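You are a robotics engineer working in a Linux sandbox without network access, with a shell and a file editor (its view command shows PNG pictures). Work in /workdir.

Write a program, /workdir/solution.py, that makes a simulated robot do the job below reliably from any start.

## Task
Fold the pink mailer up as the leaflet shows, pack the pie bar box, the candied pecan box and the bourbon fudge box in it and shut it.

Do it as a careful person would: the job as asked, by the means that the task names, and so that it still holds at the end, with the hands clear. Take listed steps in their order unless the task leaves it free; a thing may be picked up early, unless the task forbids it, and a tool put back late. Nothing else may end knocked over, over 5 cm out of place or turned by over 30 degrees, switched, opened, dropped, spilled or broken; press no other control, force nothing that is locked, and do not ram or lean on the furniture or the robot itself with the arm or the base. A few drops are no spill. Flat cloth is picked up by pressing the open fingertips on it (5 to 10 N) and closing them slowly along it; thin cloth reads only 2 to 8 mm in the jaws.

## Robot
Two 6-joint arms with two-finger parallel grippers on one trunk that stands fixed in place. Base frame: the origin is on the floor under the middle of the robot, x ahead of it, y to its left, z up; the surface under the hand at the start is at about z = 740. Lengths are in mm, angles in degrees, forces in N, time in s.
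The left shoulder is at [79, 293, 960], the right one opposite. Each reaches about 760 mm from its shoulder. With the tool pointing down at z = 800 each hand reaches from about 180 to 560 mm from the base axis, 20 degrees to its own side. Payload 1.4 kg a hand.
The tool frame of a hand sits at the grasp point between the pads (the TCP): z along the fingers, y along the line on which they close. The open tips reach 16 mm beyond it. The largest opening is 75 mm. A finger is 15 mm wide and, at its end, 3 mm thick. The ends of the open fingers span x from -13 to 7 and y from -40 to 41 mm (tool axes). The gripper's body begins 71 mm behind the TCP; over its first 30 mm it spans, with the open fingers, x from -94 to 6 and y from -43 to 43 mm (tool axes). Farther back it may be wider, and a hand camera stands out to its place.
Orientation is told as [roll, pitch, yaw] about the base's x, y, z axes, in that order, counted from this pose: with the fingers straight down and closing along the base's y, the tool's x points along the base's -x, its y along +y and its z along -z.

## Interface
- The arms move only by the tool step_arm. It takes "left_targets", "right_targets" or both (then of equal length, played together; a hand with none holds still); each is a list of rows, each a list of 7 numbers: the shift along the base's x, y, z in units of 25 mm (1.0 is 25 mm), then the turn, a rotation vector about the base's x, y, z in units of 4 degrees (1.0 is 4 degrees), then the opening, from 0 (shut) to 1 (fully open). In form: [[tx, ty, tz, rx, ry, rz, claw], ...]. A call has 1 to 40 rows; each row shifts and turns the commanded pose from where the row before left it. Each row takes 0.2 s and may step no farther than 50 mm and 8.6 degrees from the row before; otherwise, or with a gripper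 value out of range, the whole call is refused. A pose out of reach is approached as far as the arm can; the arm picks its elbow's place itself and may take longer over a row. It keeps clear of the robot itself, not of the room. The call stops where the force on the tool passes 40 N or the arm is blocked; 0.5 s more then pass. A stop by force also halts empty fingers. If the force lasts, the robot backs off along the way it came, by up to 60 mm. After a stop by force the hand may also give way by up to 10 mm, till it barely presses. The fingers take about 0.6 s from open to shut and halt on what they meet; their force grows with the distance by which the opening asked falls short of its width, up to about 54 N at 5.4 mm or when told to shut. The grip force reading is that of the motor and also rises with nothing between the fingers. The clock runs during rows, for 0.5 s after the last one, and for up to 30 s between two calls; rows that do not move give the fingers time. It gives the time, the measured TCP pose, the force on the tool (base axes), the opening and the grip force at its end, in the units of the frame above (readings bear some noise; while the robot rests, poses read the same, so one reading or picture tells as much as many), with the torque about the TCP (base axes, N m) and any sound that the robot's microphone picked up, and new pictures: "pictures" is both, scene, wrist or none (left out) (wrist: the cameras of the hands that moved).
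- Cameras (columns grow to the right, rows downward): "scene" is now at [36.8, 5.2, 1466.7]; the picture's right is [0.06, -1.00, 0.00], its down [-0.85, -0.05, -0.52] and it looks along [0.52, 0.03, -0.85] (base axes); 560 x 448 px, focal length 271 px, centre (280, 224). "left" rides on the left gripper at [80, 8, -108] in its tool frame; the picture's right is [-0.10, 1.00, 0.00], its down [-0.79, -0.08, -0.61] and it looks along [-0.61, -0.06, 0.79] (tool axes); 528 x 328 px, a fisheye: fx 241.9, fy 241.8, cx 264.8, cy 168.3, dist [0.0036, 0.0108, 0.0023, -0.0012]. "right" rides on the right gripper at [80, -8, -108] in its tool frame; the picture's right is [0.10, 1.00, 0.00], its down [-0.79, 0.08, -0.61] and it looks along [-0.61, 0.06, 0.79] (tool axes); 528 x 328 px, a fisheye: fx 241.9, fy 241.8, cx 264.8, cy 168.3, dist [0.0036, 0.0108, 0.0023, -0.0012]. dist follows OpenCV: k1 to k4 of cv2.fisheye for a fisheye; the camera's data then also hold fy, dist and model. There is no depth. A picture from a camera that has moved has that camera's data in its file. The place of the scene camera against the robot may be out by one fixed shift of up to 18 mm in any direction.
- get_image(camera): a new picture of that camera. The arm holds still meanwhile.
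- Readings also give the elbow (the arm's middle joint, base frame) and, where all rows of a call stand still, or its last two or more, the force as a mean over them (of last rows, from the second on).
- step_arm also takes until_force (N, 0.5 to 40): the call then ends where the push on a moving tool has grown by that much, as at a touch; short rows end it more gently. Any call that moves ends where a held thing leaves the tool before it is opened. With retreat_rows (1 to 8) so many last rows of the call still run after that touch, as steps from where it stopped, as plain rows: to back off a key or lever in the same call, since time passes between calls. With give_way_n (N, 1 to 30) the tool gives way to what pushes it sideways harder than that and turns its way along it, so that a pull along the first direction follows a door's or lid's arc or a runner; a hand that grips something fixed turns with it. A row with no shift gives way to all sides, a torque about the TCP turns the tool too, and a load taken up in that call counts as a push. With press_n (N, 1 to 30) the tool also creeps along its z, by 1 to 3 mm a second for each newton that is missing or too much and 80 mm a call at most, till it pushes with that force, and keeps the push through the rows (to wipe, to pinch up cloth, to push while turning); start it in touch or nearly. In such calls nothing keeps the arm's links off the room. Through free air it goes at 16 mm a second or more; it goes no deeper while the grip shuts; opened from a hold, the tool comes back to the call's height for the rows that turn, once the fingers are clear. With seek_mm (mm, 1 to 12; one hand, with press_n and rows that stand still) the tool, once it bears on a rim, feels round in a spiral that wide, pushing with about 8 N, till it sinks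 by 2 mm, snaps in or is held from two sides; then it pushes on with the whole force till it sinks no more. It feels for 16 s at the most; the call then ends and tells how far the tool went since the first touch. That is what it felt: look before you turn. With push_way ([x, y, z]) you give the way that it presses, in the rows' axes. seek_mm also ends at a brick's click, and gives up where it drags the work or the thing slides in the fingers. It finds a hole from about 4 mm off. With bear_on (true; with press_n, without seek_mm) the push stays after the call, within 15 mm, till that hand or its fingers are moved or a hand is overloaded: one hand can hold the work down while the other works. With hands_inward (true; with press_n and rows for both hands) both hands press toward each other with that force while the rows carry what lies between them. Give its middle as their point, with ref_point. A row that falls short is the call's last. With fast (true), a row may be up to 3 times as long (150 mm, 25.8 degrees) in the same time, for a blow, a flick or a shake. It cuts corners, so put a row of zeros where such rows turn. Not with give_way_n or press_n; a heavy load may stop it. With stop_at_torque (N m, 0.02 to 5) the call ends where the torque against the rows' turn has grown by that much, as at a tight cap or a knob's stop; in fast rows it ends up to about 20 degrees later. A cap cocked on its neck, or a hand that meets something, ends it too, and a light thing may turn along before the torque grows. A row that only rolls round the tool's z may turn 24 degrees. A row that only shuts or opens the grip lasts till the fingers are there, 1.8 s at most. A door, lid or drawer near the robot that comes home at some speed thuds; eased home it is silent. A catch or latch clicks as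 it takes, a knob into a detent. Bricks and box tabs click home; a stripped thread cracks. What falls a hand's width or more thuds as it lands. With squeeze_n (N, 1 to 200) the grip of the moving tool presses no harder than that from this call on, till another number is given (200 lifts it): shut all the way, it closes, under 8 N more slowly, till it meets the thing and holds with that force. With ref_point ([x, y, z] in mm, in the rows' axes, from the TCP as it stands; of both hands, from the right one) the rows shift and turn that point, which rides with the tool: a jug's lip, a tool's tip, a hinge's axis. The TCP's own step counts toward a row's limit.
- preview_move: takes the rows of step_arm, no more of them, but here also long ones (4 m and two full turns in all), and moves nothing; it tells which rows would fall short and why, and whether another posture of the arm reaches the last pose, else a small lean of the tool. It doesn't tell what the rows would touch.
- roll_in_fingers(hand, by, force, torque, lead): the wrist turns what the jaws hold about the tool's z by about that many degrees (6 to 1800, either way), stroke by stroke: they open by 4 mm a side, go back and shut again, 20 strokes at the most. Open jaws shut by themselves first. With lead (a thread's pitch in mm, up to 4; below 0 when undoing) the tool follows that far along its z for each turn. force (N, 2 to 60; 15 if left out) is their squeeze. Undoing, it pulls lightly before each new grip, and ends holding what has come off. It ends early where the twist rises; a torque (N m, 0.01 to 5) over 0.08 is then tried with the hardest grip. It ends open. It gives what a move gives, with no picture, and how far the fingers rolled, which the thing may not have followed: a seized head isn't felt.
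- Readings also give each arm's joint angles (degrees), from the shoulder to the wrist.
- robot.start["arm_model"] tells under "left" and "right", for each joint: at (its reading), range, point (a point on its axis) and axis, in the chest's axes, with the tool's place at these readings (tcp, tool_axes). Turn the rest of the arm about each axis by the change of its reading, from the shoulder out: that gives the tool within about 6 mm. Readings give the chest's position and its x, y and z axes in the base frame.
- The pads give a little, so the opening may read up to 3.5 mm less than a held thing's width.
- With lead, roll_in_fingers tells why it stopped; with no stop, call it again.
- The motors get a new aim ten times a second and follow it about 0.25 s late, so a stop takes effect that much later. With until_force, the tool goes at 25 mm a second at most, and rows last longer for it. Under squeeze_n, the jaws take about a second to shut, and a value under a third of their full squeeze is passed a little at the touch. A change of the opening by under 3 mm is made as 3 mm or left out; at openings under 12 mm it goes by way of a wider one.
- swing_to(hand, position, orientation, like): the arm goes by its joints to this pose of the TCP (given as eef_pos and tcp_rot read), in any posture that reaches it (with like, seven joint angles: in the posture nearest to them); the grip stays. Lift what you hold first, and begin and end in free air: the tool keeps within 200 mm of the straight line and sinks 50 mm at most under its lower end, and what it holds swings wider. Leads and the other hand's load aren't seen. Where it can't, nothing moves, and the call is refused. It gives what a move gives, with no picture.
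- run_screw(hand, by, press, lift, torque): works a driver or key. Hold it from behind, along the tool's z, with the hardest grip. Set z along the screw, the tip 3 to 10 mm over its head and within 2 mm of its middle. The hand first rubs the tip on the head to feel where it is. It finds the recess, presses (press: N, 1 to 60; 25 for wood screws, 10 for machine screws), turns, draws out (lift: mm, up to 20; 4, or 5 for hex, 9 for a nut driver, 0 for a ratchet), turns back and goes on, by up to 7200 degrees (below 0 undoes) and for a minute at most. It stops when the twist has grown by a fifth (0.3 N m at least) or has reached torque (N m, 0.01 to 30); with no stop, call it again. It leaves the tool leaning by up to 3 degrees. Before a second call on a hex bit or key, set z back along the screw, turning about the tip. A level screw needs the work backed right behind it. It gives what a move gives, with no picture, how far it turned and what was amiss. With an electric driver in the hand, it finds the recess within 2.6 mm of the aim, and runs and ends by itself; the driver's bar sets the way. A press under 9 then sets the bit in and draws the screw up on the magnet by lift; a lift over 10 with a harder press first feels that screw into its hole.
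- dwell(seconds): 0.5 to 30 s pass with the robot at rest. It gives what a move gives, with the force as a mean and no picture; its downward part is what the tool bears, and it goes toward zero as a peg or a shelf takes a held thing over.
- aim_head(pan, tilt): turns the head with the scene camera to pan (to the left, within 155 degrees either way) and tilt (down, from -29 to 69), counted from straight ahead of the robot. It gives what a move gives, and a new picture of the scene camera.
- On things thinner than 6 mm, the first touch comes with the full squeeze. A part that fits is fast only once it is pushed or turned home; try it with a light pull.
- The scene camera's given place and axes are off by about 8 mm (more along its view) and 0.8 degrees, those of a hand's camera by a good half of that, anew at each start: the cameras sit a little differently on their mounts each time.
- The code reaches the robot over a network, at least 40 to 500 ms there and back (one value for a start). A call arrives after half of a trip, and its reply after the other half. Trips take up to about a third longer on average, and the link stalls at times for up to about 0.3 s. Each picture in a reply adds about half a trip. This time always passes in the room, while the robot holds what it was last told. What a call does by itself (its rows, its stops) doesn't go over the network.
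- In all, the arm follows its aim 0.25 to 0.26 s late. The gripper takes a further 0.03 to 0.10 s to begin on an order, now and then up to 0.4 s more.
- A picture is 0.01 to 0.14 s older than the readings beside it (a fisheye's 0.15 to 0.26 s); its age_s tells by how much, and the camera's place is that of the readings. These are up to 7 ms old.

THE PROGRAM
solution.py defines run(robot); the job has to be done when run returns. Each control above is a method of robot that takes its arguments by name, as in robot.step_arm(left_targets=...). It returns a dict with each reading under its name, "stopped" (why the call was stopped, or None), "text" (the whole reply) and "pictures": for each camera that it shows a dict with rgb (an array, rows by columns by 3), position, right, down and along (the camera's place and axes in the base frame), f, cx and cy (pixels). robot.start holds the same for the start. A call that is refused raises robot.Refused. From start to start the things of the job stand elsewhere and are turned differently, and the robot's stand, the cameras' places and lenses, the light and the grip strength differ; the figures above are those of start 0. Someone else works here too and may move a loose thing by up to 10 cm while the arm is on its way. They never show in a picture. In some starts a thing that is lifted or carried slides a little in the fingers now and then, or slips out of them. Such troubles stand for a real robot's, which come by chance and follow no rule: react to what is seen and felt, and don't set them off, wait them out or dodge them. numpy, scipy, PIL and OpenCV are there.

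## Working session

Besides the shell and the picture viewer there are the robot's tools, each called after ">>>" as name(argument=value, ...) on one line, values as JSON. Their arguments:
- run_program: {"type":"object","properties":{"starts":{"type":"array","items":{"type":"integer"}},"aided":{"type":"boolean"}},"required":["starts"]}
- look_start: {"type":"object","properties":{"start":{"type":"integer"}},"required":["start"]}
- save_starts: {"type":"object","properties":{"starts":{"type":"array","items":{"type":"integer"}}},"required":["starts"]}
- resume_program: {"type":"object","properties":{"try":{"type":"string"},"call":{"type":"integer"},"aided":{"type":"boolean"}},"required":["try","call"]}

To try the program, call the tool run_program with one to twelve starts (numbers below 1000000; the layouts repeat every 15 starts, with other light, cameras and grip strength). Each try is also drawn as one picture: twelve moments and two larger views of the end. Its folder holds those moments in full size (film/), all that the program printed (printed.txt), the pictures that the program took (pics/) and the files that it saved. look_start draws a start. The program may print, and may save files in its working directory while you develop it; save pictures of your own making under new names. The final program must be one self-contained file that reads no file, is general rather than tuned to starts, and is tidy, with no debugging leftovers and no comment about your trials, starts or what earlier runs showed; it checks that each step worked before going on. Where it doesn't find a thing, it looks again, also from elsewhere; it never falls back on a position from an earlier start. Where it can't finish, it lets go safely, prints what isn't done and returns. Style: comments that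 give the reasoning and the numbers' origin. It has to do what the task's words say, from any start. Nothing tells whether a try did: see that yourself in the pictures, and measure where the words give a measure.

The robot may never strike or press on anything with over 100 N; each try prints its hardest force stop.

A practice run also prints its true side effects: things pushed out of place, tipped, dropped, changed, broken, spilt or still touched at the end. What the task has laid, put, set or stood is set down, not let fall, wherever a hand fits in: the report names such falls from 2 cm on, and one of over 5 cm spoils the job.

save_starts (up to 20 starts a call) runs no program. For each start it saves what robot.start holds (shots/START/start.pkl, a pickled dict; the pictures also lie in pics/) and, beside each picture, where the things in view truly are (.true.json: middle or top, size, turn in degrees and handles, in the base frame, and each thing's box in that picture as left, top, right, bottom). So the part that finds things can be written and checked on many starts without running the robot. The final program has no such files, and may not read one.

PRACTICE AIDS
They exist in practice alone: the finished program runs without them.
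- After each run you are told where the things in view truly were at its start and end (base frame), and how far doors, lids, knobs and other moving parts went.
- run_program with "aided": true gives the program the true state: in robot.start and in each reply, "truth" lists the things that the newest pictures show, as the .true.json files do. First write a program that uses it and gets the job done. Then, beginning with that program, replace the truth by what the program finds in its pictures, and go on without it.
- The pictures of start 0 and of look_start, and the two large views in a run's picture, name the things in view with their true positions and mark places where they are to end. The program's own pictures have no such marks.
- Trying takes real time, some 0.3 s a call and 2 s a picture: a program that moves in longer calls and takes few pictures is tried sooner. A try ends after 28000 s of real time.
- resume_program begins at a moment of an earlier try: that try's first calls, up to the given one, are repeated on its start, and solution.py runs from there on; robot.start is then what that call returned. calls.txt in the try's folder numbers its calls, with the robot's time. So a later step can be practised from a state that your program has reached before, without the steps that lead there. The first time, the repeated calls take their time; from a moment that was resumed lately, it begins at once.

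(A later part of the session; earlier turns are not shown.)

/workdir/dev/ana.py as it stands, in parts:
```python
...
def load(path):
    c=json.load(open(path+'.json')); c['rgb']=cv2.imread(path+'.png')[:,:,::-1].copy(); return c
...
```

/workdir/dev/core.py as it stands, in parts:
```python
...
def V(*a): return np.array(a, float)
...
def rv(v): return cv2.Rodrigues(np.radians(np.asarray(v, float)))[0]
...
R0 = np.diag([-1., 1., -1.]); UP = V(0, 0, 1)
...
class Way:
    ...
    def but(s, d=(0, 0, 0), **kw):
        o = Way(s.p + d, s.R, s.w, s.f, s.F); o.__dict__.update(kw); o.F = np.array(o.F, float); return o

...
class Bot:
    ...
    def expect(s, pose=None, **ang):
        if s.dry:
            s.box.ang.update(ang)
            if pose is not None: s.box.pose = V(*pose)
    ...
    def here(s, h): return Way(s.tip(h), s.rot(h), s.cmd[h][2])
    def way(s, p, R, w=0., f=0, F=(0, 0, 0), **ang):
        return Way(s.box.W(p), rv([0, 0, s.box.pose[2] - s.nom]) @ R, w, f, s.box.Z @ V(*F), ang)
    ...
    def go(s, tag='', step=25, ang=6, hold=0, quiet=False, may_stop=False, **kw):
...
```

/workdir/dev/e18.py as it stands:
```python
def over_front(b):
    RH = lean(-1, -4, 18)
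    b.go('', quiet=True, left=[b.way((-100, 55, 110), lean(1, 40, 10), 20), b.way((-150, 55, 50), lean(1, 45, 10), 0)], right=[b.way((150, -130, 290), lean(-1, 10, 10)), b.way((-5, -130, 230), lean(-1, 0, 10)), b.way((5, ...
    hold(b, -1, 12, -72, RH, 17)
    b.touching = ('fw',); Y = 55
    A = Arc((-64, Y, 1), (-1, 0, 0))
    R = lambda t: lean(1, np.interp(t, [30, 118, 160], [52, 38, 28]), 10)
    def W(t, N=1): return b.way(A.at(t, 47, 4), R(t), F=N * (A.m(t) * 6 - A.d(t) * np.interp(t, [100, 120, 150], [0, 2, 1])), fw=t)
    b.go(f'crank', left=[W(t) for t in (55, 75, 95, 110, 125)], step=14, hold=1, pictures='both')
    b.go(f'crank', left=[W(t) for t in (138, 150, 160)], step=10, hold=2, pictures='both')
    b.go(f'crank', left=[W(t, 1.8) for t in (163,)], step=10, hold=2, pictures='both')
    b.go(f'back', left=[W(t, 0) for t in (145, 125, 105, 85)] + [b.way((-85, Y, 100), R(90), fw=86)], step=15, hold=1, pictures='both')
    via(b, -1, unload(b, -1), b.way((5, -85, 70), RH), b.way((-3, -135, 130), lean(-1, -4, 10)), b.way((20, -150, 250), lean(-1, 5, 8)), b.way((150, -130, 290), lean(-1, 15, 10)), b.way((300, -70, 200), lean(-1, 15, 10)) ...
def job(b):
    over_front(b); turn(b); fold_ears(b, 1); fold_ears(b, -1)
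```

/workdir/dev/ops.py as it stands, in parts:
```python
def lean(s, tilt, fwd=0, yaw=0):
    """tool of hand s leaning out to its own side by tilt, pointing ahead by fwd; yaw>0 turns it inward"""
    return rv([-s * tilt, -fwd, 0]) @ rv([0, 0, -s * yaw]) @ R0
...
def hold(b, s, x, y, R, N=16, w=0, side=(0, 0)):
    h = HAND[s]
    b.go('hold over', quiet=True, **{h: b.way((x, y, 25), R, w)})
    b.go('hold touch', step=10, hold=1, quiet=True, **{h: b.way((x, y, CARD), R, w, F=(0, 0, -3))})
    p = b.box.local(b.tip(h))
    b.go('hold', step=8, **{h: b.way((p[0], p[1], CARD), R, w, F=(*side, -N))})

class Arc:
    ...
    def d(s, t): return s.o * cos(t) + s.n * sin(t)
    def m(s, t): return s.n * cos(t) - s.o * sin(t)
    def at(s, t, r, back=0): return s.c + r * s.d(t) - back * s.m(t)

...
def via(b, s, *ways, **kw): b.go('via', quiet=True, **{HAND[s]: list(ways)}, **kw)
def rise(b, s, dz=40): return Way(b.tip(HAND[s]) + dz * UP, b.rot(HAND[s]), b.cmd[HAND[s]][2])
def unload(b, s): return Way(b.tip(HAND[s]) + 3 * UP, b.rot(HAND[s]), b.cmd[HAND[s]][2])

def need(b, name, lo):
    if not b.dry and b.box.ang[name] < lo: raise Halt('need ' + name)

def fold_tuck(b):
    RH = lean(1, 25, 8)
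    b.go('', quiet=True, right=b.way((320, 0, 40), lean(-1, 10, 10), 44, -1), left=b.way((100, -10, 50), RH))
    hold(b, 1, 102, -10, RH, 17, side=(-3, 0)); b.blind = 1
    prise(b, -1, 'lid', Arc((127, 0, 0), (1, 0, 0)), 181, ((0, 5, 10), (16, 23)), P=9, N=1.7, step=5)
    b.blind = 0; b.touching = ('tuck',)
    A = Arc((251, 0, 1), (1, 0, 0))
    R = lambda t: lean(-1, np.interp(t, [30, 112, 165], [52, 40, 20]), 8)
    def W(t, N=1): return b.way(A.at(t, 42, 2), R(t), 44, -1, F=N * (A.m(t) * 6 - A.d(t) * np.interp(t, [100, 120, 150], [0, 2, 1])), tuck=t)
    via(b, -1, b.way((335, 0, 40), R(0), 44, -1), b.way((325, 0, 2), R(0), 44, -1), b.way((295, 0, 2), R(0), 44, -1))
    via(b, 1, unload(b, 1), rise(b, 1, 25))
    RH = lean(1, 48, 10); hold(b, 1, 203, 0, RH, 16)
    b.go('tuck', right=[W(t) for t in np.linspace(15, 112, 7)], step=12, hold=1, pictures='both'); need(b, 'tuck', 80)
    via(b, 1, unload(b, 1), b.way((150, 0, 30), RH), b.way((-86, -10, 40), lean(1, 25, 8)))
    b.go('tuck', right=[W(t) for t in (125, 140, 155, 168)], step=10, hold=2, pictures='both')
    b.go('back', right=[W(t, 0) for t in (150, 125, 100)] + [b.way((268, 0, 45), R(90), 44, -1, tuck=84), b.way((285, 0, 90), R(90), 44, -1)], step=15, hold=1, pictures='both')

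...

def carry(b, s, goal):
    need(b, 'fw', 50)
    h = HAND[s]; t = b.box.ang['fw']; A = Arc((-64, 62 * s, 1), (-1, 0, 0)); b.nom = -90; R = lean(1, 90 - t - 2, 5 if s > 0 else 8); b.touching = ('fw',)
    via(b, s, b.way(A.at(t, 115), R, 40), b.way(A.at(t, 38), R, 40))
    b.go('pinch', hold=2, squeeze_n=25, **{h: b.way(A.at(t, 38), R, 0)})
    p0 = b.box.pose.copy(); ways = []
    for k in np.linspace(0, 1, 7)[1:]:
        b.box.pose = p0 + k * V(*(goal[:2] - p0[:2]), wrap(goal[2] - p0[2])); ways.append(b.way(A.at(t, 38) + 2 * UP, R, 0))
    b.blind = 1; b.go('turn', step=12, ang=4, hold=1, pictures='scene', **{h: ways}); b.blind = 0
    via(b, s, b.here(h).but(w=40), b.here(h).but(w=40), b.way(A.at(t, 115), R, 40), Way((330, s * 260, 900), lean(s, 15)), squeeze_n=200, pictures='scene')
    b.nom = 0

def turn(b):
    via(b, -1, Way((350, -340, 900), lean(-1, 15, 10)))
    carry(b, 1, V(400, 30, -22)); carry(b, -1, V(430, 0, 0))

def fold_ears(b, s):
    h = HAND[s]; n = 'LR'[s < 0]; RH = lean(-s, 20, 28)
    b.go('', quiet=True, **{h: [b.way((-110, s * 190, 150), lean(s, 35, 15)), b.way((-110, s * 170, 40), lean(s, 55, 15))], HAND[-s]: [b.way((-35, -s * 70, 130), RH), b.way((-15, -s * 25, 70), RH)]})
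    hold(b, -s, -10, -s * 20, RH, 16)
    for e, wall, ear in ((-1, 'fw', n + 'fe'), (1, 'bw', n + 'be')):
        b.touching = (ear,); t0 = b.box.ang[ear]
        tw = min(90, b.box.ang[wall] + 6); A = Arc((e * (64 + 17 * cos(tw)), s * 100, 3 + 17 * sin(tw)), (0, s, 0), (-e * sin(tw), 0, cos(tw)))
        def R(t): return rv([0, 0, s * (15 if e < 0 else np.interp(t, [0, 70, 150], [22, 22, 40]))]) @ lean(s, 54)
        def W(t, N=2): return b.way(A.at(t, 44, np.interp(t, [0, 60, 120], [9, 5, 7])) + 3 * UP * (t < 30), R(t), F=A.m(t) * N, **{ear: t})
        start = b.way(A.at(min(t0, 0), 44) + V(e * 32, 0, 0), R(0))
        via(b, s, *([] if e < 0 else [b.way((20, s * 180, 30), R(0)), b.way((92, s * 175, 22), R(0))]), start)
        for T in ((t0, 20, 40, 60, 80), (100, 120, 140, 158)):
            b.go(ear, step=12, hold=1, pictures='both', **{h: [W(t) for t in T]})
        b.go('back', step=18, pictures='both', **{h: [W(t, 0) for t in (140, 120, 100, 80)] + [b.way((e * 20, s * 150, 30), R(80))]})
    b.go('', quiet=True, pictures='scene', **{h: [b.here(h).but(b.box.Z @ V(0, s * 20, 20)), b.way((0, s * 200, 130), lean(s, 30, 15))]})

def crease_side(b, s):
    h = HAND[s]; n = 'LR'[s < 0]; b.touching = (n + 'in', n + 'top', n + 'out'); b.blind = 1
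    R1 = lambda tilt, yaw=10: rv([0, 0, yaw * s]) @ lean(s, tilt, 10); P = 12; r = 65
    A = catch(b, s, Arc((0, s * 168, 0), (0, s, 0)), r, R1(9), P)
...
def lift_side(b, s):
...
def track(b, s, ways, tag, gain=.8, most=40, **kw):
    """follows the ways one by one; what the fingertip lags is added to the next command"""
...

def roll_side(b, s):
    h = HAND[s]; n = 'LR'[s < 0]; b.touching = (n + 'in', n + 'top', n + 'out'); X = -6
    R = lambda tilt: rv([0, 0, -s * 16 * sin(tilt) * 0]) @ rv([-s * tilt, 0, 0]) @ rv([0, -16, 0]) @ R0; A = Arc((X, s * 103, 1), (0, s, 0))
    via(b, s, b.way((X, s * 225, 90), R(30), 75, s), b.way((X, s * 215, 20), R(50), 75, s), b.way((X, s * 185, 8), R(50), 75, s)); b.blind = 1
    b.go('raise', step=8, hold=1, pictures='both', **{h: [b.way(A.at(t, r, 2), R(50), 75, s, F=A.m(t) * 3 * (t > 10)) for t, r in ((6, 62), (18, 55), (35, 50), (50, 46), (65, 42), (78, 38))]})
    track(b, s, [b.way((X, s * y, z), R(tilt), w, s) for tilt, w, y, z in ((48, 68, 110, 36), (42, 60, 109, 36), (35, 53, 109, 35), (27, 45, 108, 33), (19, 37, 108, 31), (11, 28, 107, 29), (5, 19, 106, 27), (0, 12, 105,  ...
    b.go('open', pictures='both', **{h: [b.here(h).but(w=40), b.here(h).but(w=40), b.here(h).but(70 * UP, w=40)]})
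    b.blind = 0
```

```bash
cd /workdir && sed -i 's/^    over_front(b); turn(b); fold_ears(b, 1); fold_ears(b, -1)/    b.nom = -90; over_front(b); turn(b); fold_ears(b, 1)\n    via(b, -1, unload(b, -1), b.way((-35, -50, 120), lean(-1, 20, 28))); fold_ears(b, -1)/' dev/e18.py && ./mk e18 10 27 44; python3 - <<'E'
import pickle
L=pickle.load(open('/workdir/runs/027_start10/log.pkl','rb'))
r=[r for r in L if r['n']==44][0]
print(r['left_eef_pos'],r['right_eef_pos'],r['right_tcp_rot'],r['right_ft_force'])
E
```

```text
  ! 45  r PLATE 5@1; r body-Rwing 0@2; r body-lid 0@3; r body-tuck 0@4; r finger-Rwing 0@5; r finger-lid 1@5; r finger-tuck 0@5; r tip-Rwing 3@6; r tip-tuck 3@7 /28
  ! 51 crank ARMS 30@0 /3
  ! 52 back r body-fw 7@3 /12
  ! 53 via r PLATE 16@2 /27
  ! 73 Lbe l body-Lfe 2@7; l body-Lwing 4@7 /9
  ! 87 Rbe r body-Rfe 2@7; r body-Rwing 4@7 /9
time 115
[449.1, 88.0, 845.0] [319.2, 2.2, 759.2] [0.4, -24.3, 2.1] [-1.5, -1.5, 25.9]
```

```bash
cd /workdir && python3 - <<'E'
s=open('dev/e18.py').read()
a=s.index(", right=[b.way((150, -130, 290)"); b=s.index("    b.touching = ('fw',)")
s=s[:a]+")\n"+s[b:]
open('dev/e18.py','w').write(s)
E
./mk e18 10 27 44
```

```text
  ! 45  r PLATE 11@0 /6
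  ! 50 via r PLATE 10@1 /27
  ! 70 Lbe l body-Lfe 2@7; l body-Lwing 4@7 /9
  ! 84 Rbe r body-Rfe 2@7; r body-Rwing 4@7 /9
time 107
```

>>> resume_program(try="027_start10", call=44, aided=true)

```text
start 10: the program ran to its end; ended at 208 s after 42 calls; force stops 0; side effects: pie box is still touched; picture: runs/037_start10/film.png
truly, at the start (base frame, mm): pink mailer middle [403.0, 2.0, 741.0], turned -95.0 degrees; pie bar box middle [452.0, 451.0, 750.0], turned -39.0 degrees; pink mailer inside top [407.0, 2.0, 743.0], turned -95.0 degrees; candied pecan box middle [526.0, 282.0, 750.0], turned -170.0 degrees; bourbon fudge box middle [488.0, -385.0, 750.0], turned -78.0 degrees; pink mailer left front ear middle [320.0, 139.0, 741.0], turned to -0.0 degrees (shut 90.0, open 0.0); pink mailer left inner wall middle [421.0, 206.0, 741.0], turned to 0.0 degrees (shut 90.0, open 0.0); pink mailer left wall top middle [418.0, 171.0, 741.0], turned to 0.0 degrees (shut 90.0, open 0.0); pink mailer left outer wall middle [415.0, 137.0, 741.0], turned to 0.0 degrees (shut 90.0, open 0.0); pink mailer right front ear middle [297.0, -117.0, 741.0], turned to -0.0 degrees (shut 90.0, open 0.0); pink mailer front wall middle [308.0, 11.0, 741.0], turned to 0.0 degrees (shut 90.0, open 0.0); pink mailer left back ear middle [508.0, 122.0, 741.0], turned to 0.0 degrees (shut 90.0, open 0.0); pink mailer right outer wall middle [390.0, -132.0, 741.0], turned to 0.0 degrees (shut 90.0, open 0.0); pink mailer right wall top middle [387.0, -167.0, 741.0], turned to 0.0 degrees (shut 90.0, open 0.0); pink mailer right inner wall middle [384.0, -201.0, 741.0], turned to 0.0 degrees (shut 90.0, open 0.0); pink mailer back wall middle [498.0, -7.0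, 741.0], turned to -0.0 degrees (shut 90.0, open 0.0)
truly, at the end (base frame, mm): pink mailer middle [430.0, 0.0, 741.0], turned -90.0 degrees; pie bar box middle [452.0, 451.0, 750.0], turned -39.0 degrees; pink mailer inside top [434.0, 0.0, 743.0], turned -90.0 degrees; candied pecan box middle [519.0, 301.0, 750.0], turned 178.0 degrees; bourbon fudge box middle [488.0, -380.0, 750.0], turned -82.0 degrees; pink mailer front wall middle [358.0, -1.0, 772.0], turned to 73.8 degrees (shut 90.0, open 0.0); pink mailer left front ear middle [384.0, 105.0, 778.0], turned to 78.6 degrees (shut 90.0, open 0.0); pink mailer back wall middle [509.0, 0.0, 770.0], turned to 62.6 degrees (shut 90.0, open 0.0); pink mailer left back ear middle [483.0, 106.0, 781.0], turned to 78.5 degrees (shut 90.0, open 0.0); pink mailer left outer wall middle [430.0, 135.0, 742.0], turned to 0.0 degrees (shut 90.0, open 0.0); pink mailer left wall top middle [429.0, 170.0, 742.0], turned to -0.1 degrees (shut 90.0, open 0.0); pink mailer right inner wall middle [432.0, -204.0, 742.0], turned to -0.0 degrees (shut 90.0, open 0.0); pink mailer right front ear middle [386.0, -103.0, 778.0], turned to 84.7 degrees (shut 90.0, open 0.0); pink mailer right wall top middle [431.0, -170.0, 742.0], turned to 0.1 degrees (shut 90.0, open 0.0); pink mailer right lid wing middle [544.0, -115.0, 858.0], turned to 0.0 degrees (shut 90.0, open 0.0); pink mailer right back ear middle [484.0, -106.0, 781.0], turned to 78.3 degrees (shut 90.0, open 0.0)
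truly, parts that move: pink mailer left front ear turns from 90 (shut) to 0 (open) degrees: -0 at the start, -35.4 to 153.1 on the way, 78.6 at the end; pink mailer left inner wall turns from 90 (shut) to 0 (open) degrees: 0 at the start, 0 to 0.1 on the way, 0.1 at the end; pink mailer left wall top turns from 90 (shut) to 0 (open) degrees: 0 at the start, -0.1 to 0 on the way, -0.1 at the end; pink mailer left outer wall turns from 90 (shut) to 0 (open) degrees: 0 at the start, 0 to 0.1 on the way, 0 at the end; pink mailer right front ear turns from 90 (shut) to 0 (open) degrees: -0 at the start, -35.4 to 164.1 on the way, 84.7 at the end; pink mailer front wall turns from 90 (shut) to 0 (open) degrees: 0 at the start, 0 to 149.3 on the way, 73.8 at the end; pink mailer left back ear turns from 90 (shut) to 0 (open) degrees: 0 at the start, -1 to 153 on the way, 78.5 at the end; pink mailer right outer wall turns from 90 (shut) to 0 (open) degrees: 0 at the start, 0 to 0.3 on the way, 0 at the end
46 crank l[-43,52,39]F[-3,4,4] M399,16,267 bw=71 fw=117 lid=10
47 crank l[-26,51,25]F[-1,8,16] M399,16,267 Lfe=-20 Rfe=-20 bw=71 fw=144
48 crank l[-25,51,21]F[-2,6,19] M399,16,267 Lfe=-35 Rfe=-35 bw=71 fw=149
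49 back l[-84,55,97]F[-1,-1,-2] M399,16,267 Lfe=-17 Rfe=-17 bw=71 fw=80 lid=10
53 pinch l[-64,62,39]F[-4,2,-1] M405,16,-89 Lfe=-17 Rfe=-17 bw=70 fw=82 lid=10
54 turn l[-70,56,40]F[2,-1,-0] M404,36,-19 Lfe=-17 Rfe=-17 bw=68 fw=83 lid=10
57 pinch r[-76,-60,42]F[2,2,1] M405,36,-18 Lfe=-17 Rfe=-17 bw=68 fw=82 lid=10
58 turn r[-70,-61,42]F[1,3,1] M426,2,0 Lfe=-17 Rfe=-17 bw=67 fw=83 lid=10
63 hold r[-23,-25,3]F[-2,-4,27] M427,3,0 Lfe=-17 Rfe=-17 bw=67 fw=80 lid=10
65 Lfe l[-24,112,25]F[-4,1,1] M427,3,0 Lfe=75 Rfe=-17 bw=67 fw=80
66 Lfe l[-48,62,21]F[3,0,-2] M427,3,0 Lfe=153 Rfe=-17 bw=67 fw=74
67 back l[-20,148,27]F[0,0,-1] M427,3,0 Lfe=79 Rfe=-17 bw=67 fw=74
69 Lbe l[26,111,32]F[3,1,-2] M427,3,0 Lbe=78 Lfe=79 Rfe=-17 bw=75 fw=74
70 Lbe l[50,63,26]F[-3,2,2] M427,3,0 Lbe=153 Lfe=79 Rfe=-17 bw=58 fw=74 lid=10
71 back l[21,149,27]F[2,-1,-2] M427,3,0 Lbe=79 Lfe=79 Rfe=-17 bw=58 fw=74
77 hold l[-18,25,3]F[-3,5,26] M430,0,0 Lbe=78 Lfe=79 Rfe=-17 bw=58 fw=74 lid=9
79 Rfe r[-28,-111,31]F[-3,-2,2] M430,0,0 Lbe=78 Lfe=79 Rfe=76 bw=58 fw=79
80 Rfe r[-52,-60,23]F[2,1,-1] M430,0,0 Lbe=78 Lfe=79 Rfe=164 bw=58 fw=74
81 back r[-21,-150,31]F[-1,1,-0] M430,0,0 Lbe=78 Lfe=79 Rfe=85 bw=58 fw=74
83 Rbe r[29,-110,38]F[3,-0,-2] M430,0,0 Lbe=78 Lfe=79 Rbe=81 Rfe=85 bw=68 fw=74
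84 Rbe r[49,-61,29]F[-1,-1,1] M430,0,0 Lbe=78 Lfe=79 Rbe=153 Rfe=85 bw=63 fw=74 lid=9
85 back r[17,-149,30]F[3,1,-2] M430,0,0 Lbe=78 Lfe=79 Rbe=78 Rfe=85 bw=63 fw=74
```

```bash
cd /workdir && python3 - <<'E'
s=open('dev/ops.py').read()
a=s.index("def roll_side")
s=s[:a]+'''def square(s, tilt, fwd): return rv([-s * tilt, 0, 0]) @ rv([0, -fwd, 0]) @ R0

def push_front(b, s):
    h = HAND[s]; R = lean(s, 15, 30); b.touching = ('fw',); A = Arc((-64, s * 70, 1), (-1, 0, 0))
    via(b, s, b.way((-105, s * 120, 110), R), b.way((-100, s * 70, 45), R))
    b.go('upright', step=10, hold=1, pictures='scene', **{h: b.way(A.at(95, 42, 5), R, F=(5, 0, 0), fw=92)})
    via(b, s, b.way((-100, s * 70, 45), R, fw=82), b.way((-105, s * 160, 110), R), pictures='scene')

def hold_ear(b, s):
    h = HAND[s]; n = 'LR'[s < 0]; R = square(s, 0, 48); b.touching = (n + 'be', n + 'fe')
    P = lambda t, u=32: b.box.at(n + 'be', 64 + u, s * 140, bw=t); t0 = b.box.ang['bw']
    via(b, s, unload(b, s), b.way((-30, s * 50, 120), lean(s, 15, 35)), b.way(P(t0) + V(-35, 0, 50), R, 36), b.way(P(t0), R, 36))
    b.go('pinch', hold=2, squeeze_n=30, pictures='both', **{h: b.way(P(t0), R, 0)})
    b.go('upright', step=6, hold=1, pictures='both', **{h: [b.way(P(t), R, 0, F=(-3, 0, -f), bw=t) for t, f in (((t0 + 90) / 2, 3), (90, 8))]})

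def raise_side(b, s):
    h = HAND[s]; n = 'LR'[s < 0]; b.touching = (n + 'in', n + 'top', n + 'out'); X = 8
    R = lambda tilt: square(s, tilt, 32); A = Arc((X, s * 103, 1), (0, s, 0))
    via(b, s, b.way((X - 20, s * 225, 100), R(30), 75, s), b.way((X, s * 215, 20), R(50), 75, s), b.way((X, s * 185, 8), R(50), 75, s))
    b.go('raise', step=8, hold=1, pictures='both', **{h: [b.way(A.at(t, r, 2), R(50), 75, s, F=A.m(t) * 3 * (t > 10), **{n + 'out': max(t, 20)}) for t, r in ((6, 62), (18, 55), (35, 50), (50, 46), (65, 42), (78, 38))]})

def roll_side(b, s):
    h = HAND[s]; n = 'LR'[s < 0]; b.touching = (n + 'in', n + 'top', n + 'out'); X = 8
    R = lambda tilt: square(s, tilt, 32)
    track(b, s, [b.way((X, s * y, z), R(tilt), w, s) for tilt, w, y, z in ((42, 60, 109, 36), (35, 53, 109, 35), (27, 45, 108, 33), (19, 37, 108, 31), (11, 28, 107, 29), (5, 19, 106, 27), (0, 12, 105, 26), (0, 0, 100, 26))], 'roll', most=15, step=6, ang=3, pictures='both')
    b.go('open', pictures='both', **{h: [b.here(h).but(w=40), b.here(h).but(w=40), b.here(h).but(70 * UP, w=40)]})
'''
open('dev/ops.py','w').write(s)
E
cat > dev/e19.py <<'E'
def job(b):
    crease_side(b, -1); b.expect(Rin=87, Rtop=11); lift_side(b, -1); push_front(b, -1); hold_ear(b, 1); raise_side(b, -1); roll_side(b, -1)
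E
tail -3 runs/037_start10/calls.txt; ./mk e19 10 37 86
```

```text
84 203.2 s step_arm
85 205.3 s step_arm
86 207.6 s step_arm
  ! 105 via r PLATE 5@6 /9
  ! 106 upright l body-Lfe 6@2; l body-fw 0@3 /5
  ! 107 via r PLATE 6@3 /7
  ! 111 via l tip-Lbe 0@0; l finger-Lbe 1@0 /10
  ! 112 raise r finger-Rwing 1@13; r body-Rwing 2@13; r tip-Rbe 1@13 /15
  ! 113 roll r tip-Rbe 0@1; r body-Rwing 0@2 /4
  ! 115 roll r body-lid 1@2; r finger-lid 1@2 /4
  ! 116 roll r body-lid 0@1 /4
  ! 117 roll r finger-lid 0@1; r finger-Rbe 2@2; r wrist-tuck 2@2 /4
  ! 118 roll r wrist-tuck 0@1; r finger-Rfe 2@2 /4
  ! 119 roll r finger-Rfe 0@1; r body-Rin 5@1 /3
  ! 121 open r finger-lid 0@3; r finger-Rwing 0@3; r body-lid 0@2; r body-Rwing 0@2; r body-Rin 5@0; r body-tuck 0@4; r finger-tuck 0@4 /5
time 74
```

```bash
cd /workdir && sed -i 's/R = lean(s, 15, 30); b.touching = (.fw.,)/R = lean(s, 15, 12); b.touching = ("fw",)/; s/X = 8$/X = 0/; s/square(s, tilt, 32)/square(s, tilt, 36)/' dev/ops.py && ./mk e19 10 37 86
```

```text
  ! 106 upright l body-Lfe 6@2; l body-fw 0@3 /5
  ! 111 via l tip-Lbe 0@0; l finger-Lbe 1@0 /11
  ! 113 roll r tip-Rbe 2@2 /4
  ! 115 roll r tip-Rbe 2@2 /4
  ! 116 roll r tip-Rbe 1@2; r tip-Rfe 3@2 /4
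  ! 117 roll r tip-Rfe 2@2; r tip-Rbe 0@1 /4
  ! 118 roll r tip-Rfe 1@2; r finger-Rfe 2@2; r body-Rtop 8@2; r body-Rin 7@2 /4
  ! 119 roll r tip-Rfe 0@1; r finger-Rfe 0@1; r body-Rin 2@1 /3
  ! 121 open r body-Rin 1@0; r body-tuck 5@4 /5
time 74
```

>>> resume_program(try="037_start10", call=86, aided=true)

```text
start 10: the program ran to its end; ended at 285 s after 35 calls; force stops 0; side effects: pie box left back ear is still touched; pie box right side is still touched; pie box right roll is still touched; pie box right inner is still touched; picture: runs/038_start10/film.png
truly, at the start (base frame, mm): pink mailer middle [403.0, 2.0, 741.0], turned -95.0 degrees; pie bar box middle [452.0, 451.0, 750.0], turned -39.0 degrees; pink mailer inside top [407.0, 2.0, 743.0], turned -95.0 degrees; candied pecan box middle [526.0, 282.0, 750.0], turned -170.0 degrees; bourbon fudge box middle [488.0, -385.0, 750.0], turned -78.0 degrees; pink mailer left front ear middle [320.0, 139.0, 741.0], turned to -0.0 degrees (shut 90.0, open 0.0); pink mailer left inner wall middle [421.0, 206.0, 741.0], turned to 0.0 degrees (shut 90.0, open 0.0); pink mailer left wall top middle [418.0, 171.0, 741.0], turned to 0.0 degrees (shut 90.0, open 0.0); pink mailer left outer wall middle [415.0, 137.0, 741.0], turned to 0.0 degrees (shut 90.0, open 0.0); pink mailer right front ear middle [297.0, -117.0, 741.0], turned to -0.0 degrees (shut 90.0, open 0.0); pink mailer front wall middle [308.0, 11.0, 741.0], turned to 0.0 degrees (shut 90.0, open 0.0); pink mailer left back ear middle [508.0, 122.0, 741.0], turned to 0.0 degrees (shut 90.0, open 0.0); pink mailer right outer wall middle [390.0, -132.0, 741.0], turned to 0.0 degrees (shut 90.0, open 0.0); pink mailer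 right wall top middle [387.0, -167.0, 741.0], turned to 0.0 degrees (shut 90.0, open 0.0); pink mailer right inner wall middle [384.0, -201.0, 741.0], turned to 0.0 degrees (shut 90.0, open 0.0); pink mailer back wall middle [498.0, -7.0, 741.0], turned to -0.0 degrees (shut 90.0, open 0.0)
truly, at the end (base frame, mm): pink mailer middle [448.0, -13.0, 775.0], turned -80.0 degrees; pie bar box middle [452.0, 451.0, 750.0], turned -39.0 degrees; pink mailer inside top [452.0, -11.0, 776.0], turned -80.0 degrees; candied pecan box middle [519.0, 301.0, 750.0], turned 178.0 degrees; bourbon fudge box middle [488.0, -380.0, 750.0], turned -82.0 degrees; pink mailer left back ear middle [476.0, 96.0, 779.0], turned to 96.1 degrees (shut 90.0, open 0.0); pink mailer right outer wall middle [467.0, -118.0, 836.0], turned to 57.4 degrees (shut 90.0, open 0.0); pink mailer right inner wall middle [465.0, -97.0, 871.0], turned to 107.6 degrees (shut 90.0, open 0.0); pink mailer right front ear middle [424.0, -105.0, 840.0], turned to 85.0 degrees (shut 90.0, open 0.0); pink mailer right wall top middle [470.0, -126.0, 870.0], turned to 1.5 degrees (shut 90.0, open 0.0); pink mailer right back ear middle [508.0, -94.0, 839.0], turned to 78.8 degrees (shut 90.0, open 0.0); pink mailer left outer wall middle [427.0, 116.0, 744.0], turned to 17.4 degrees (shut 90.0, open 0.0); pink mailer left front ear middle [390.0, 91.0, 778.0], turned to 78.4 degrees (shut 90.0, open 0.0); pink mailer left wall top middle [422.0, 150.0, 744.0], turned to -0.1 degrees (shut 90.0, open 0.0); pink mailer left lid wing middle [513.0, 147.0, 856.0], turned to 0.1 degrees (shut 90.0, open 0.0); pink mailer left inner wall middle [416.0, 184.0, 744.0], turned to 0.1 degrees (shut 90.0, open 0.0)
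truly, parts that move: pink mailer left front ear turns from 90 (shut) to 0 (open) degrees: -0 at the start, -35.4 to 153.1 on the way, 78.4 at the end; pink mailer left inner wall turns from 90 (shut) to 0 (open) degrees: 0 at the start, 0 to 0.1 on the way, 0.1 at the end; pink mailer left wall top turns from 90 (shut) to 0 (open) degrees: 0 at the start, -0.1 to 0 on the way, -0.1 at the end; pink mailer left outer wall turns from 90 (shut) to 0 (open) degrees: 0 at the start, 0 to 17.4 on the way, 17.4 at the end; pink mailer right front ear turns from 90 (shut) to 0 (open) degrees: -0 at the start, -35.4 to 164.1 on the way, 85 at the end; pink mailer front wall turns from 90 (shut) to 0 (open) degrees: 0 at the start, 0 to 149.3 on the way, 80.2 at the end; pink mailer left back ear turns from 90 (shut) to 0 (open) degrees: 0 at the start, -1 to 153 on the way, 96.1 at the end; pink mailer right outer wall turns from 90 (shut) to 0 (open) degrees: 0 at the start, -0.1 to 72.5 on the way, 57.4 at the end
0] M431,0,0 Lbe=78 Lfe=79 Rbe=78 Rfe=85 Rin=50 bw=63 fw=74
96 edge r[-5,-172,37]F[-4,-1,2] M431,0,0 Lbe=78 Lfe=79 Rbe=78 Rfe=85 Rin=85 Rout=2 Rtop=6 bw=63 fw=74
97 fold r[-4,-147,23]F[0,-2,2] M431,0,0 Lbe=78 Lfe=79 Rbe=78 Rfe=85 Rin=137 Rtop=10 bw=63 fw=74
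98 fold r[-5,-140,8]F[1,-6,12] M431,0,0 Lbe=78 Lfe=79 Rbe=78 Rfe=85 Rin=154 Rtop=26 bw=63 fw=74
99 press r[-5,-141,6]F[-0,-9,19] M431,0,0 Lbe=78 Lfe=79 Rbe=78 Rfe=85 Rin=154 Rtop=26 bw=63 fw=74
100 back r[-3,-217,40]F[-2,1,1] M431,0,0 Lbe=78 Lfe=79 Rbe=78 Rfe=85 Rin=87 Rtop=11 bw=63 fw=74 lid=9
102 pinch r[-16,-167,41]F[-2,-0,1] M431,-1,0 Lbe=78 Lfe=79 Rbe=78 Rfe=85 Rin=84 Rtop=9 bw=63 fw=74
103 lift r[-17,-131,88]F[-4,-2,-2] M431,-1,0 Lbe=78 Lfe=79 Rbe=78 Rfe=85 Rin=55 Rout=47 Rtop=9 bw=63 fw=74
104 let go r[-15,-148,115]F[1,1,-1] M431,-1,0 Lbe=78 Lfe=79 Rbe=78 Rfe=85 Rin=71 Rout=19 Rtop=11 bw=63 fw=74
106 upright r[-78,-69,48]F[-12,-5,15] M431,-1,0 Lbe=78 Lfe=79 Rbe=78 Rfe=84 Rin=71 Rout=8 Rtop=11 bw=63 fw=92
109 pinch l[42,100,47]F[1,-1,1] M445,2,7 Lbe=85 Lfe=78 Rfe=84 Rin=71 bw=63 fw=80 lid=9
110 upright l[35,101,42]F[2,0,13] M458,-3,16 Lbe=84 Lfe=78 Rfe=84 Rin=71 bw=66 fw=80 lid=9
112 raise r[6,-90,64]F[-0,-4,-0] M454,0,13,t7 Lbe=87 Lfe=78 Lout=3 Rbe=78 Rfe=84 Rin=87 Rout=39 Rtop=10
113 roll r[4,-91,51]F[2,-2,0] M449,2,11,t4 Lbe=90 Lfe=78 Lout=4 Rbe=78 Rfe=84 Rin=100 Rout=41 Rtop=5 bw=67
    w 60.2 g 8 err [-3.9 -1.  -4.7]
114 roll r[6,-90,49]F[-0,-2,0] M449,2,11,t4 Lbe=91 Lfe=78 Lout=4 Rbe=78 Rfe=84 Rin=107 Rout=44 Rtop=3 bw=67
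    w 58.8 g 52 err [-2.   0.1 -0.9]
115 roll r[5,-89,45]F[-2,-2,0] M450,2,12,t4 Lbe=90 Lfe=78 Lout=4 Rbe=86 Rfe=84 Rin=107 Rout=49 Rtop=4 bw=67
    w 58.8 g 51 err [0.  1.5 2.3]
116 roll r[5,-86,42]F[1,1,1] M451,1,12,t4 Lbe=90 Lfe=78 Lout=4 Rbe=100 Rfe=84 Rin=107 Rout=56 Rtop=4 bw=67
    w 58.8 g 51 err [0.8 5.9 5.1]
117 roll r[6,-85,37]F[-0,1,1] M451,1,12,t3 Lbe=89 Lfe=78 Lout=3 Rbe=114 Rfe=84 Rin=107 Rout=63 Rtop=4 bw=68
    w 58.8 g 51 err [1.4 8.7 5.4]
118 roll r[7,-86,32]F[3,6,2] M451,0,12,t1 Lbe=88 Lfe=78 Lout=2 Rbe=123 Rfe=84 Rin=107 Rout=68 Rtop=3 fw=80
    w 58.8 g 51 err [2.  9.8 3.6]
119 roll r[7,-84,30]F[2,5,3] M452,0,12,t1 Lbe=87 Lfe=78 Lout=2 Rbe=134 Rfe=85 Rin=107 Rout=72 Rtop=3 fw=80
    w 58.4 g 51 err [ 2.8 14.1  3.5]
120 roll r[7,-84,30]F[4,8,1] M452,0,12,t1 Lbe=87 Lfe=78 Lout=2 Rbe=135 Rfe=86 Rin=107 Rout=72 Rtop=3 fw=80
    w 58.4 g 50 err [ 3.3 14.5  3.6]
121 open r[8,-73,93]F[2,1,-9] M448,-13,10,t18 Lbe=96 Lfe=78 Lout=17 Rbe=79 Rfe=85 Rin=108 Rout=57
```

```bash
cd /workdir && ./m.py 038 107s 109l 109s 110l 110s 112s 112r 114r 119r c=3; sed -n '/^10[5-9]/p' runs/038_start10/printed.txt | cut -c1-200
```

```text
106 upright r[-78,-69,48]F[-12,-5,15] M431,-1,0 Lbe=78 Lfe=79 Rbe=78 Rfe=84 Rin=71 Rout=8 Rtop=11 bw=63 fw=92
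109 pinch l[42,100,47]F[1,-1,1] M445,2,7 Lbe=85 Lfe=78 Rfe=84 Rin=71 bw=63 fw=80 lid=9
```

View /workdir/tmp/a.png

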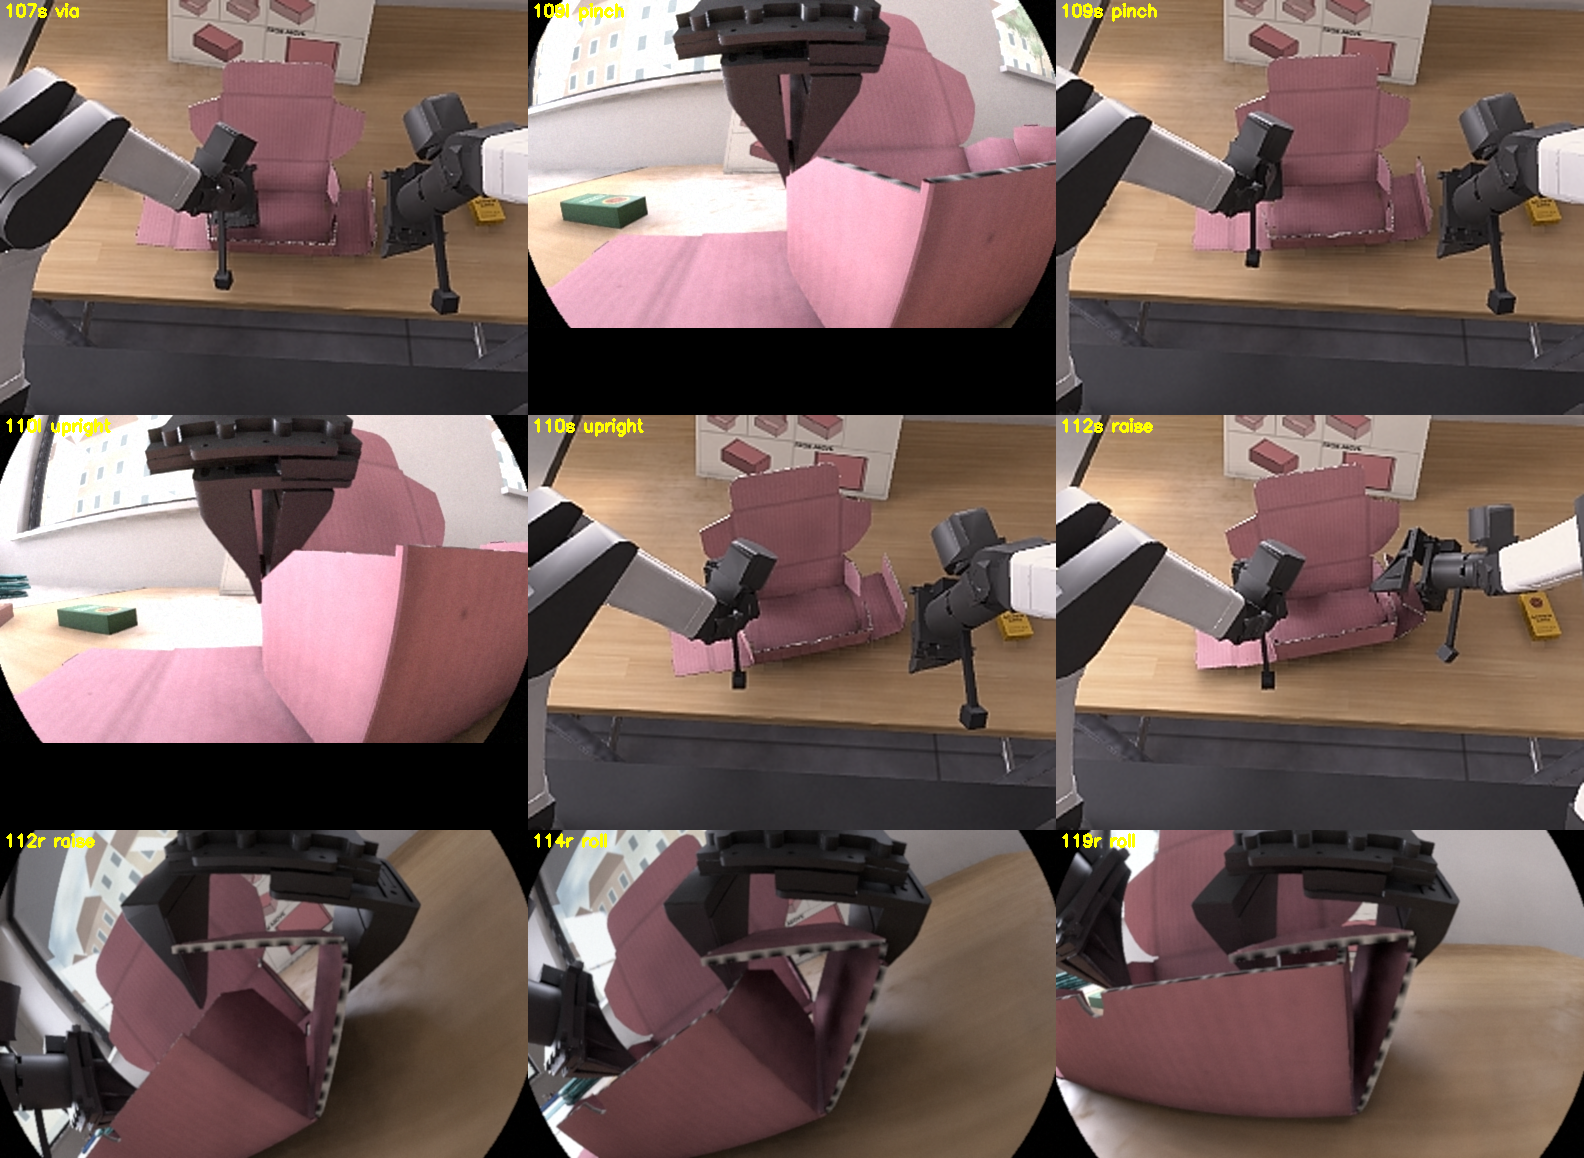

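```bash
cd /workdir
python3 - <<'E'
s=open('dev/ops.py').read()
a=s.index("    via(b, 1, unload(b, 1), b.way((150, 0, 30), RH)"); b=s.index("def carry")
s=s[:a]+'''    b.go('back', right=[W(t, 0) for t in (95, 75)] + [b.way((300, 0, 45), R(60), 44, -1, tuck=57)], step=15, quiet=True)
    via(b, 1, unload(b, 1), b.way((150, 0, 30), RH), b.way((-86, -10, 40), lean(1, 25, 8)), pictures='scene')

def fold_back(b):
    RH = lean(1, 25, 8); hold(b, 1, -86, -10, RH, 15)
    b.touching = ('tuck', 'lid', 'bw')
    A = Arc((64, -15, 1), (1, 0, 0)); A2 = Arc((-64, -15, 1), (1, 0, 0))
    R = lambda t: rv([0, 0, np.interp(t, [90, 130], [-18, 0])]) @ lean(-1, np.interp(t, [5, 30, 80, 150], [52, 72, 62, 22]), np.interp(t, [90, 150], [0, 12]))
    def W(t, N=1): r = np.interp(t, [58, 82, 112], [165, 88, 50]); return b.way(A.at(t, r, 4), R(t), F=N * (A.m(t) * 300 / r - A.d(t) * np.interp(t, [105, 125, 150], [0, 1.5, 1])), bw=t)
    via(b, -1, b.way((290, -15, 20), R(0)), b.way((275, -15, 2), R(0)), b.way((245, -15, 2), R(0))); b.blind = 1
    b.go('rock', right=[b.way(A2.at(t, r), R(t), F=A2.m(t)) for t, r in ((2, 300), (5, 294), (10, 290), (20, 288), (30, 287), (40, 286), (50, 285))], step=12, hold=1, pictures='both'); need(b, 'fw', 20)
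    b.go('rock back', right=[b.way(A2.at(t, 290), R(t)) for t in (36, 24, 12, 4)], step=30, pictures='scene')
    via(b, 1, unload(b, 1), rise(b, 1, 45), pictures='scene'); b.blind = 0; b.expect(fw=11)
    RH = lean(1, 50, 12); hold(b, 1, -12, 0, RH, 15)
    for T in ((12, 24, 36, 47, 58), (64, 70, 76, 82), (92, 102, 112, 120), (132, 142, 152)):
        b.go(f'crank{T[-1]}', right=[W(t) for t in T], step=14, hold=1, pictures='scene'); need(b, 'bw', T[-1] - 30)
    b.go(f'press', right=[W(160, 2.6)], step=6, hold=2, pictures='both')
    b.go(f'back', right=[W(t, 0) for t in (145, 125, 110, 95, 79)] + [W(79, 0).but(b.box.Z @ V(40, 0, 0))], step=15, hold=1, pictures='scene'); b.expect(bw=84, lid=0)
    via(b, 1, unload(b, 1), b.way((-120, 0, 65), lean(1, 52, 12)), b.way((-200, 0, 120), lean(1, 30, 5)), pictures='scene')

def fold_front(b):
    RH = lean(-1, -4, 18)
    via(b, -1, b.way((170, -100, 150), lean(-1, 20, 15)), b.way((150, -130, 270), lean(-1, 10, 10)), b.way((-25, -130, 270), lean(-1, 0, 10)), b.way((-15, -90, 120), RH), b.way((5, -72, 60), RH))
    hold(b, -1, 12, -72, RH, 18)
    b.touching = ('fw',); Y = 58
    A = Arc((-64, Y, 1), (-1, 0, 0))
    R = lambda t: lean(1, np.interp(t, [30, 118, 160], [52, 38, 28]), 10)
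    def W(t, N=1): return b.way(A.at(t, 47, np.interp(t, [100, 140], [2, 4])), R(t), np.interp(t, [100, 140], [44, 0]), 1, F=N * (A.m(t) * 6 - A.d(t) * np.interp(t, [100, 120, 150], [0, 2, 1])), fw=t)
    via(b, 1, b.way((-150, Y, 40), R(0), 44, 1), b.way((-142, Y, 3), R(0), 44, 1), b.way((-116, Y, 3), R(0), 44, 1))
    b.go(f'crank', left=[W(t) for t in np.linspace(20, 120, 7)], step=12, hold=1, pictures='scene'); need(b, 'fw', 90)
    b.go(f'crank', left=[W(t) for t in (138, 152)], step=10, hold=1, pictures='scene')
    b.go(f'press', left=[W(162, 2.6)], step=6, hold=2, pictures='both')
    b.go(f'back', left=[W(t, 0).but(w=0) for t in (145, 125, 105, 85)] + [b.way((-85, Y, 100), R(90), fw=84)], step=15, hold=1, pictures='scene')
    via(b, -1, unload(b, -1), b.way((0, -85, 70), RH), b.way((-15, -135, 130), lean(-1, -4, 10)), b.way((-15, -150, 280), lean(-1, 5, 8)), b.way((150, -130, 300), lean(-1, 15, 10)), b.way((300, -70, 200), lean(-1, 15, 10)))

'''+s[b:]
a=s.index("def push_front"); b=s.index("def raise_side")
s=s[:a]+s[b:]
s=s.replace('''        b.go('back', step=18, pictures='both', **{h: [W(t, 0) for t in (140, 120, 100, 80)] + [b.way((e * 20, s * 150, 30), R(80))]})
''','''        b.go('back', step=18, pictures='both', **{h: [W(t, 0) for t in (140, 120, 100, 80)] + [b.way((e * 20, s * 150, 30), R(80))]})
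        if last:
            b.touching = (ear, wall); P = lambda x, y, **k: b.way((e * x, s * y, 28), R(0), **k)
            b.go('upright', step=20, hold=1, pictures='both', **{h: [P(92, 135), P(92, 86), P(66, 86, F=(-2 * e, 0, 0), **{wall: 90})]})
            via(b, s, P(88, 90, **{wall: 83}), P(88, 135), pictures='scene')
''').replace("def fold_ears(b, s):","def fold_ears(b, s, last=False):")
s=s.replace("for T in ((t0, 20, 40, 60, 80), (100, 120, 140, 158)):","for T in ((t0, 20, 40, 60, 80), (100, 120, 140, 162)):")
open('dev/ops.py','w').write(s)
E
cat > dev/e20.py <<'E'
def job(b):
    b.nom = -90
    fold_tuck(b); fold_back(b); fold_front(b); turn(b); fold_ears(b, 1)
    via(b, -1, unload(b, -1), b.way((-35, -50, 120), lean(-1, 20, 28))); fold_ears(b, -1, True)
    crease_side(b, -1); b.expect(Rin=87, Rtop=11); lift_side(b, -1); raise_side(b, -1); roll_side(b, -1)
E
./mk e20 10 26 9
```

```text
  ! 25 tuck ARMS 25@11 /13
  ! 31 via r body-tuck 8@5 /6
  ! 35 hold over r body-tuck 3@0 /5
  ! 36 hold touch l body-fw 6@2 /4
  ! 38 crank58 r body-tuck 0@0 /14
  ! 41 crank152 l wrist-tuck 1@1; l body-tuck 0@4; l body-lid 0@4; l cam-tuck 0@4 /6
  ! 42 press l cam-lid 0@0; l cam-Rwing 0@1 /4
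  ! 43 back l wrist-tuck 2@1 /14
  ! 45 via r lim3=80 0@21; r REACH -20@21 q=[58. 33. 50. 88. 98. 56.] /32
```

```bash
cd /workdir && sed -i 's/b.way((150, -130, 270), lean(-1, 10, 10)), b.way((-25, -130, 270), lean(-1, 0, 10)), b.way((-15, -90, 120), RH)/b.way((150, -130, 245), lean(-1, 12, 10)), b.way((-20, -130, 235), lean(-1, 4, 12)), b.way((-15, -90, 120), RH)/; s/b.way((-15, -150, 280), lean(-1, 5, 8)), b.way((150, -130, 300), lean(-1, 15, 10))/b.way((-15, -140, 240), lean(-1, 5, 10)), b.way((150, -130, 260), lean(-1, 15, 10))/' dev/ops.py && ./mk e20 10 26 9
```

```text
  ! 25 tuck ARMS 25@11 /13
  ! 31 via r body-tuck 8@5 /6
  ! 35 hold over r body-tuck 3@0 /5
  ! 36 hold touch l body-fw 6@2 /4
  ! 38 crank58 r body-tuck 0@0 /14
  ! 41 crank152 l wrist-tuck 1@1; l body-tuck 0@4; l body-lid 0@4; l cam-tuck 0@4 /6
  ! 42 press l cam-lid 0@0; l cam-Rwing 0@1 /4
  ! 43 back l wrist-tuck 2@1 /14
  ! 46 hold over r PLATE 19@0 /2
  ! 47 hold touch r wrist-tuck 6@2 /4
  ! 54 via r PLATE 12@2 /27
  ! 65 hold over r wrist-tuck 7@1 /2
  ! 66 hold touch r wrist-tuck 2@1 /4
  ! 74 Lbe l finger-Lfe 1@5; l body-Lfe 1@7; l body-Lwing 1@7 /9
  ! 79 hold over l wrist-tuck 7@1 /2
  ! 80 hold touch l wrist-tuck 3@0 /4
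  ! 86 upright l body-fw 5@8 /10
  ! 90 Rbe r finger-Rfe 1@5; r body-Rfe 1@7; r body-Rwing 1@7 /9
  ! 92 upright l wrist-tuck 1@7; r body-Rwing 0@6; r finger-Rwing 0@7 /10
  ! 109 via l wrist-tuck 8@0 /9
  ! 111 lift r wrist-tuck 6@7 /10
  ! 115 roll r tip-Rfe 1@2 /4
  ! 117 roll r tip-Rfe 0@2 /4
  ! 118 roll r finger-Rfe 2@2 /4
  ! 119 roll r finger-Rfe 0@2 /4
  ! 120 roll r body-Rtop 8@2; r body-Rin 7@2 /4
  ! 121 roll r body-Rin 2@1 /3
  ! 123 open r body-Rin 1@0 /5
time 262
```

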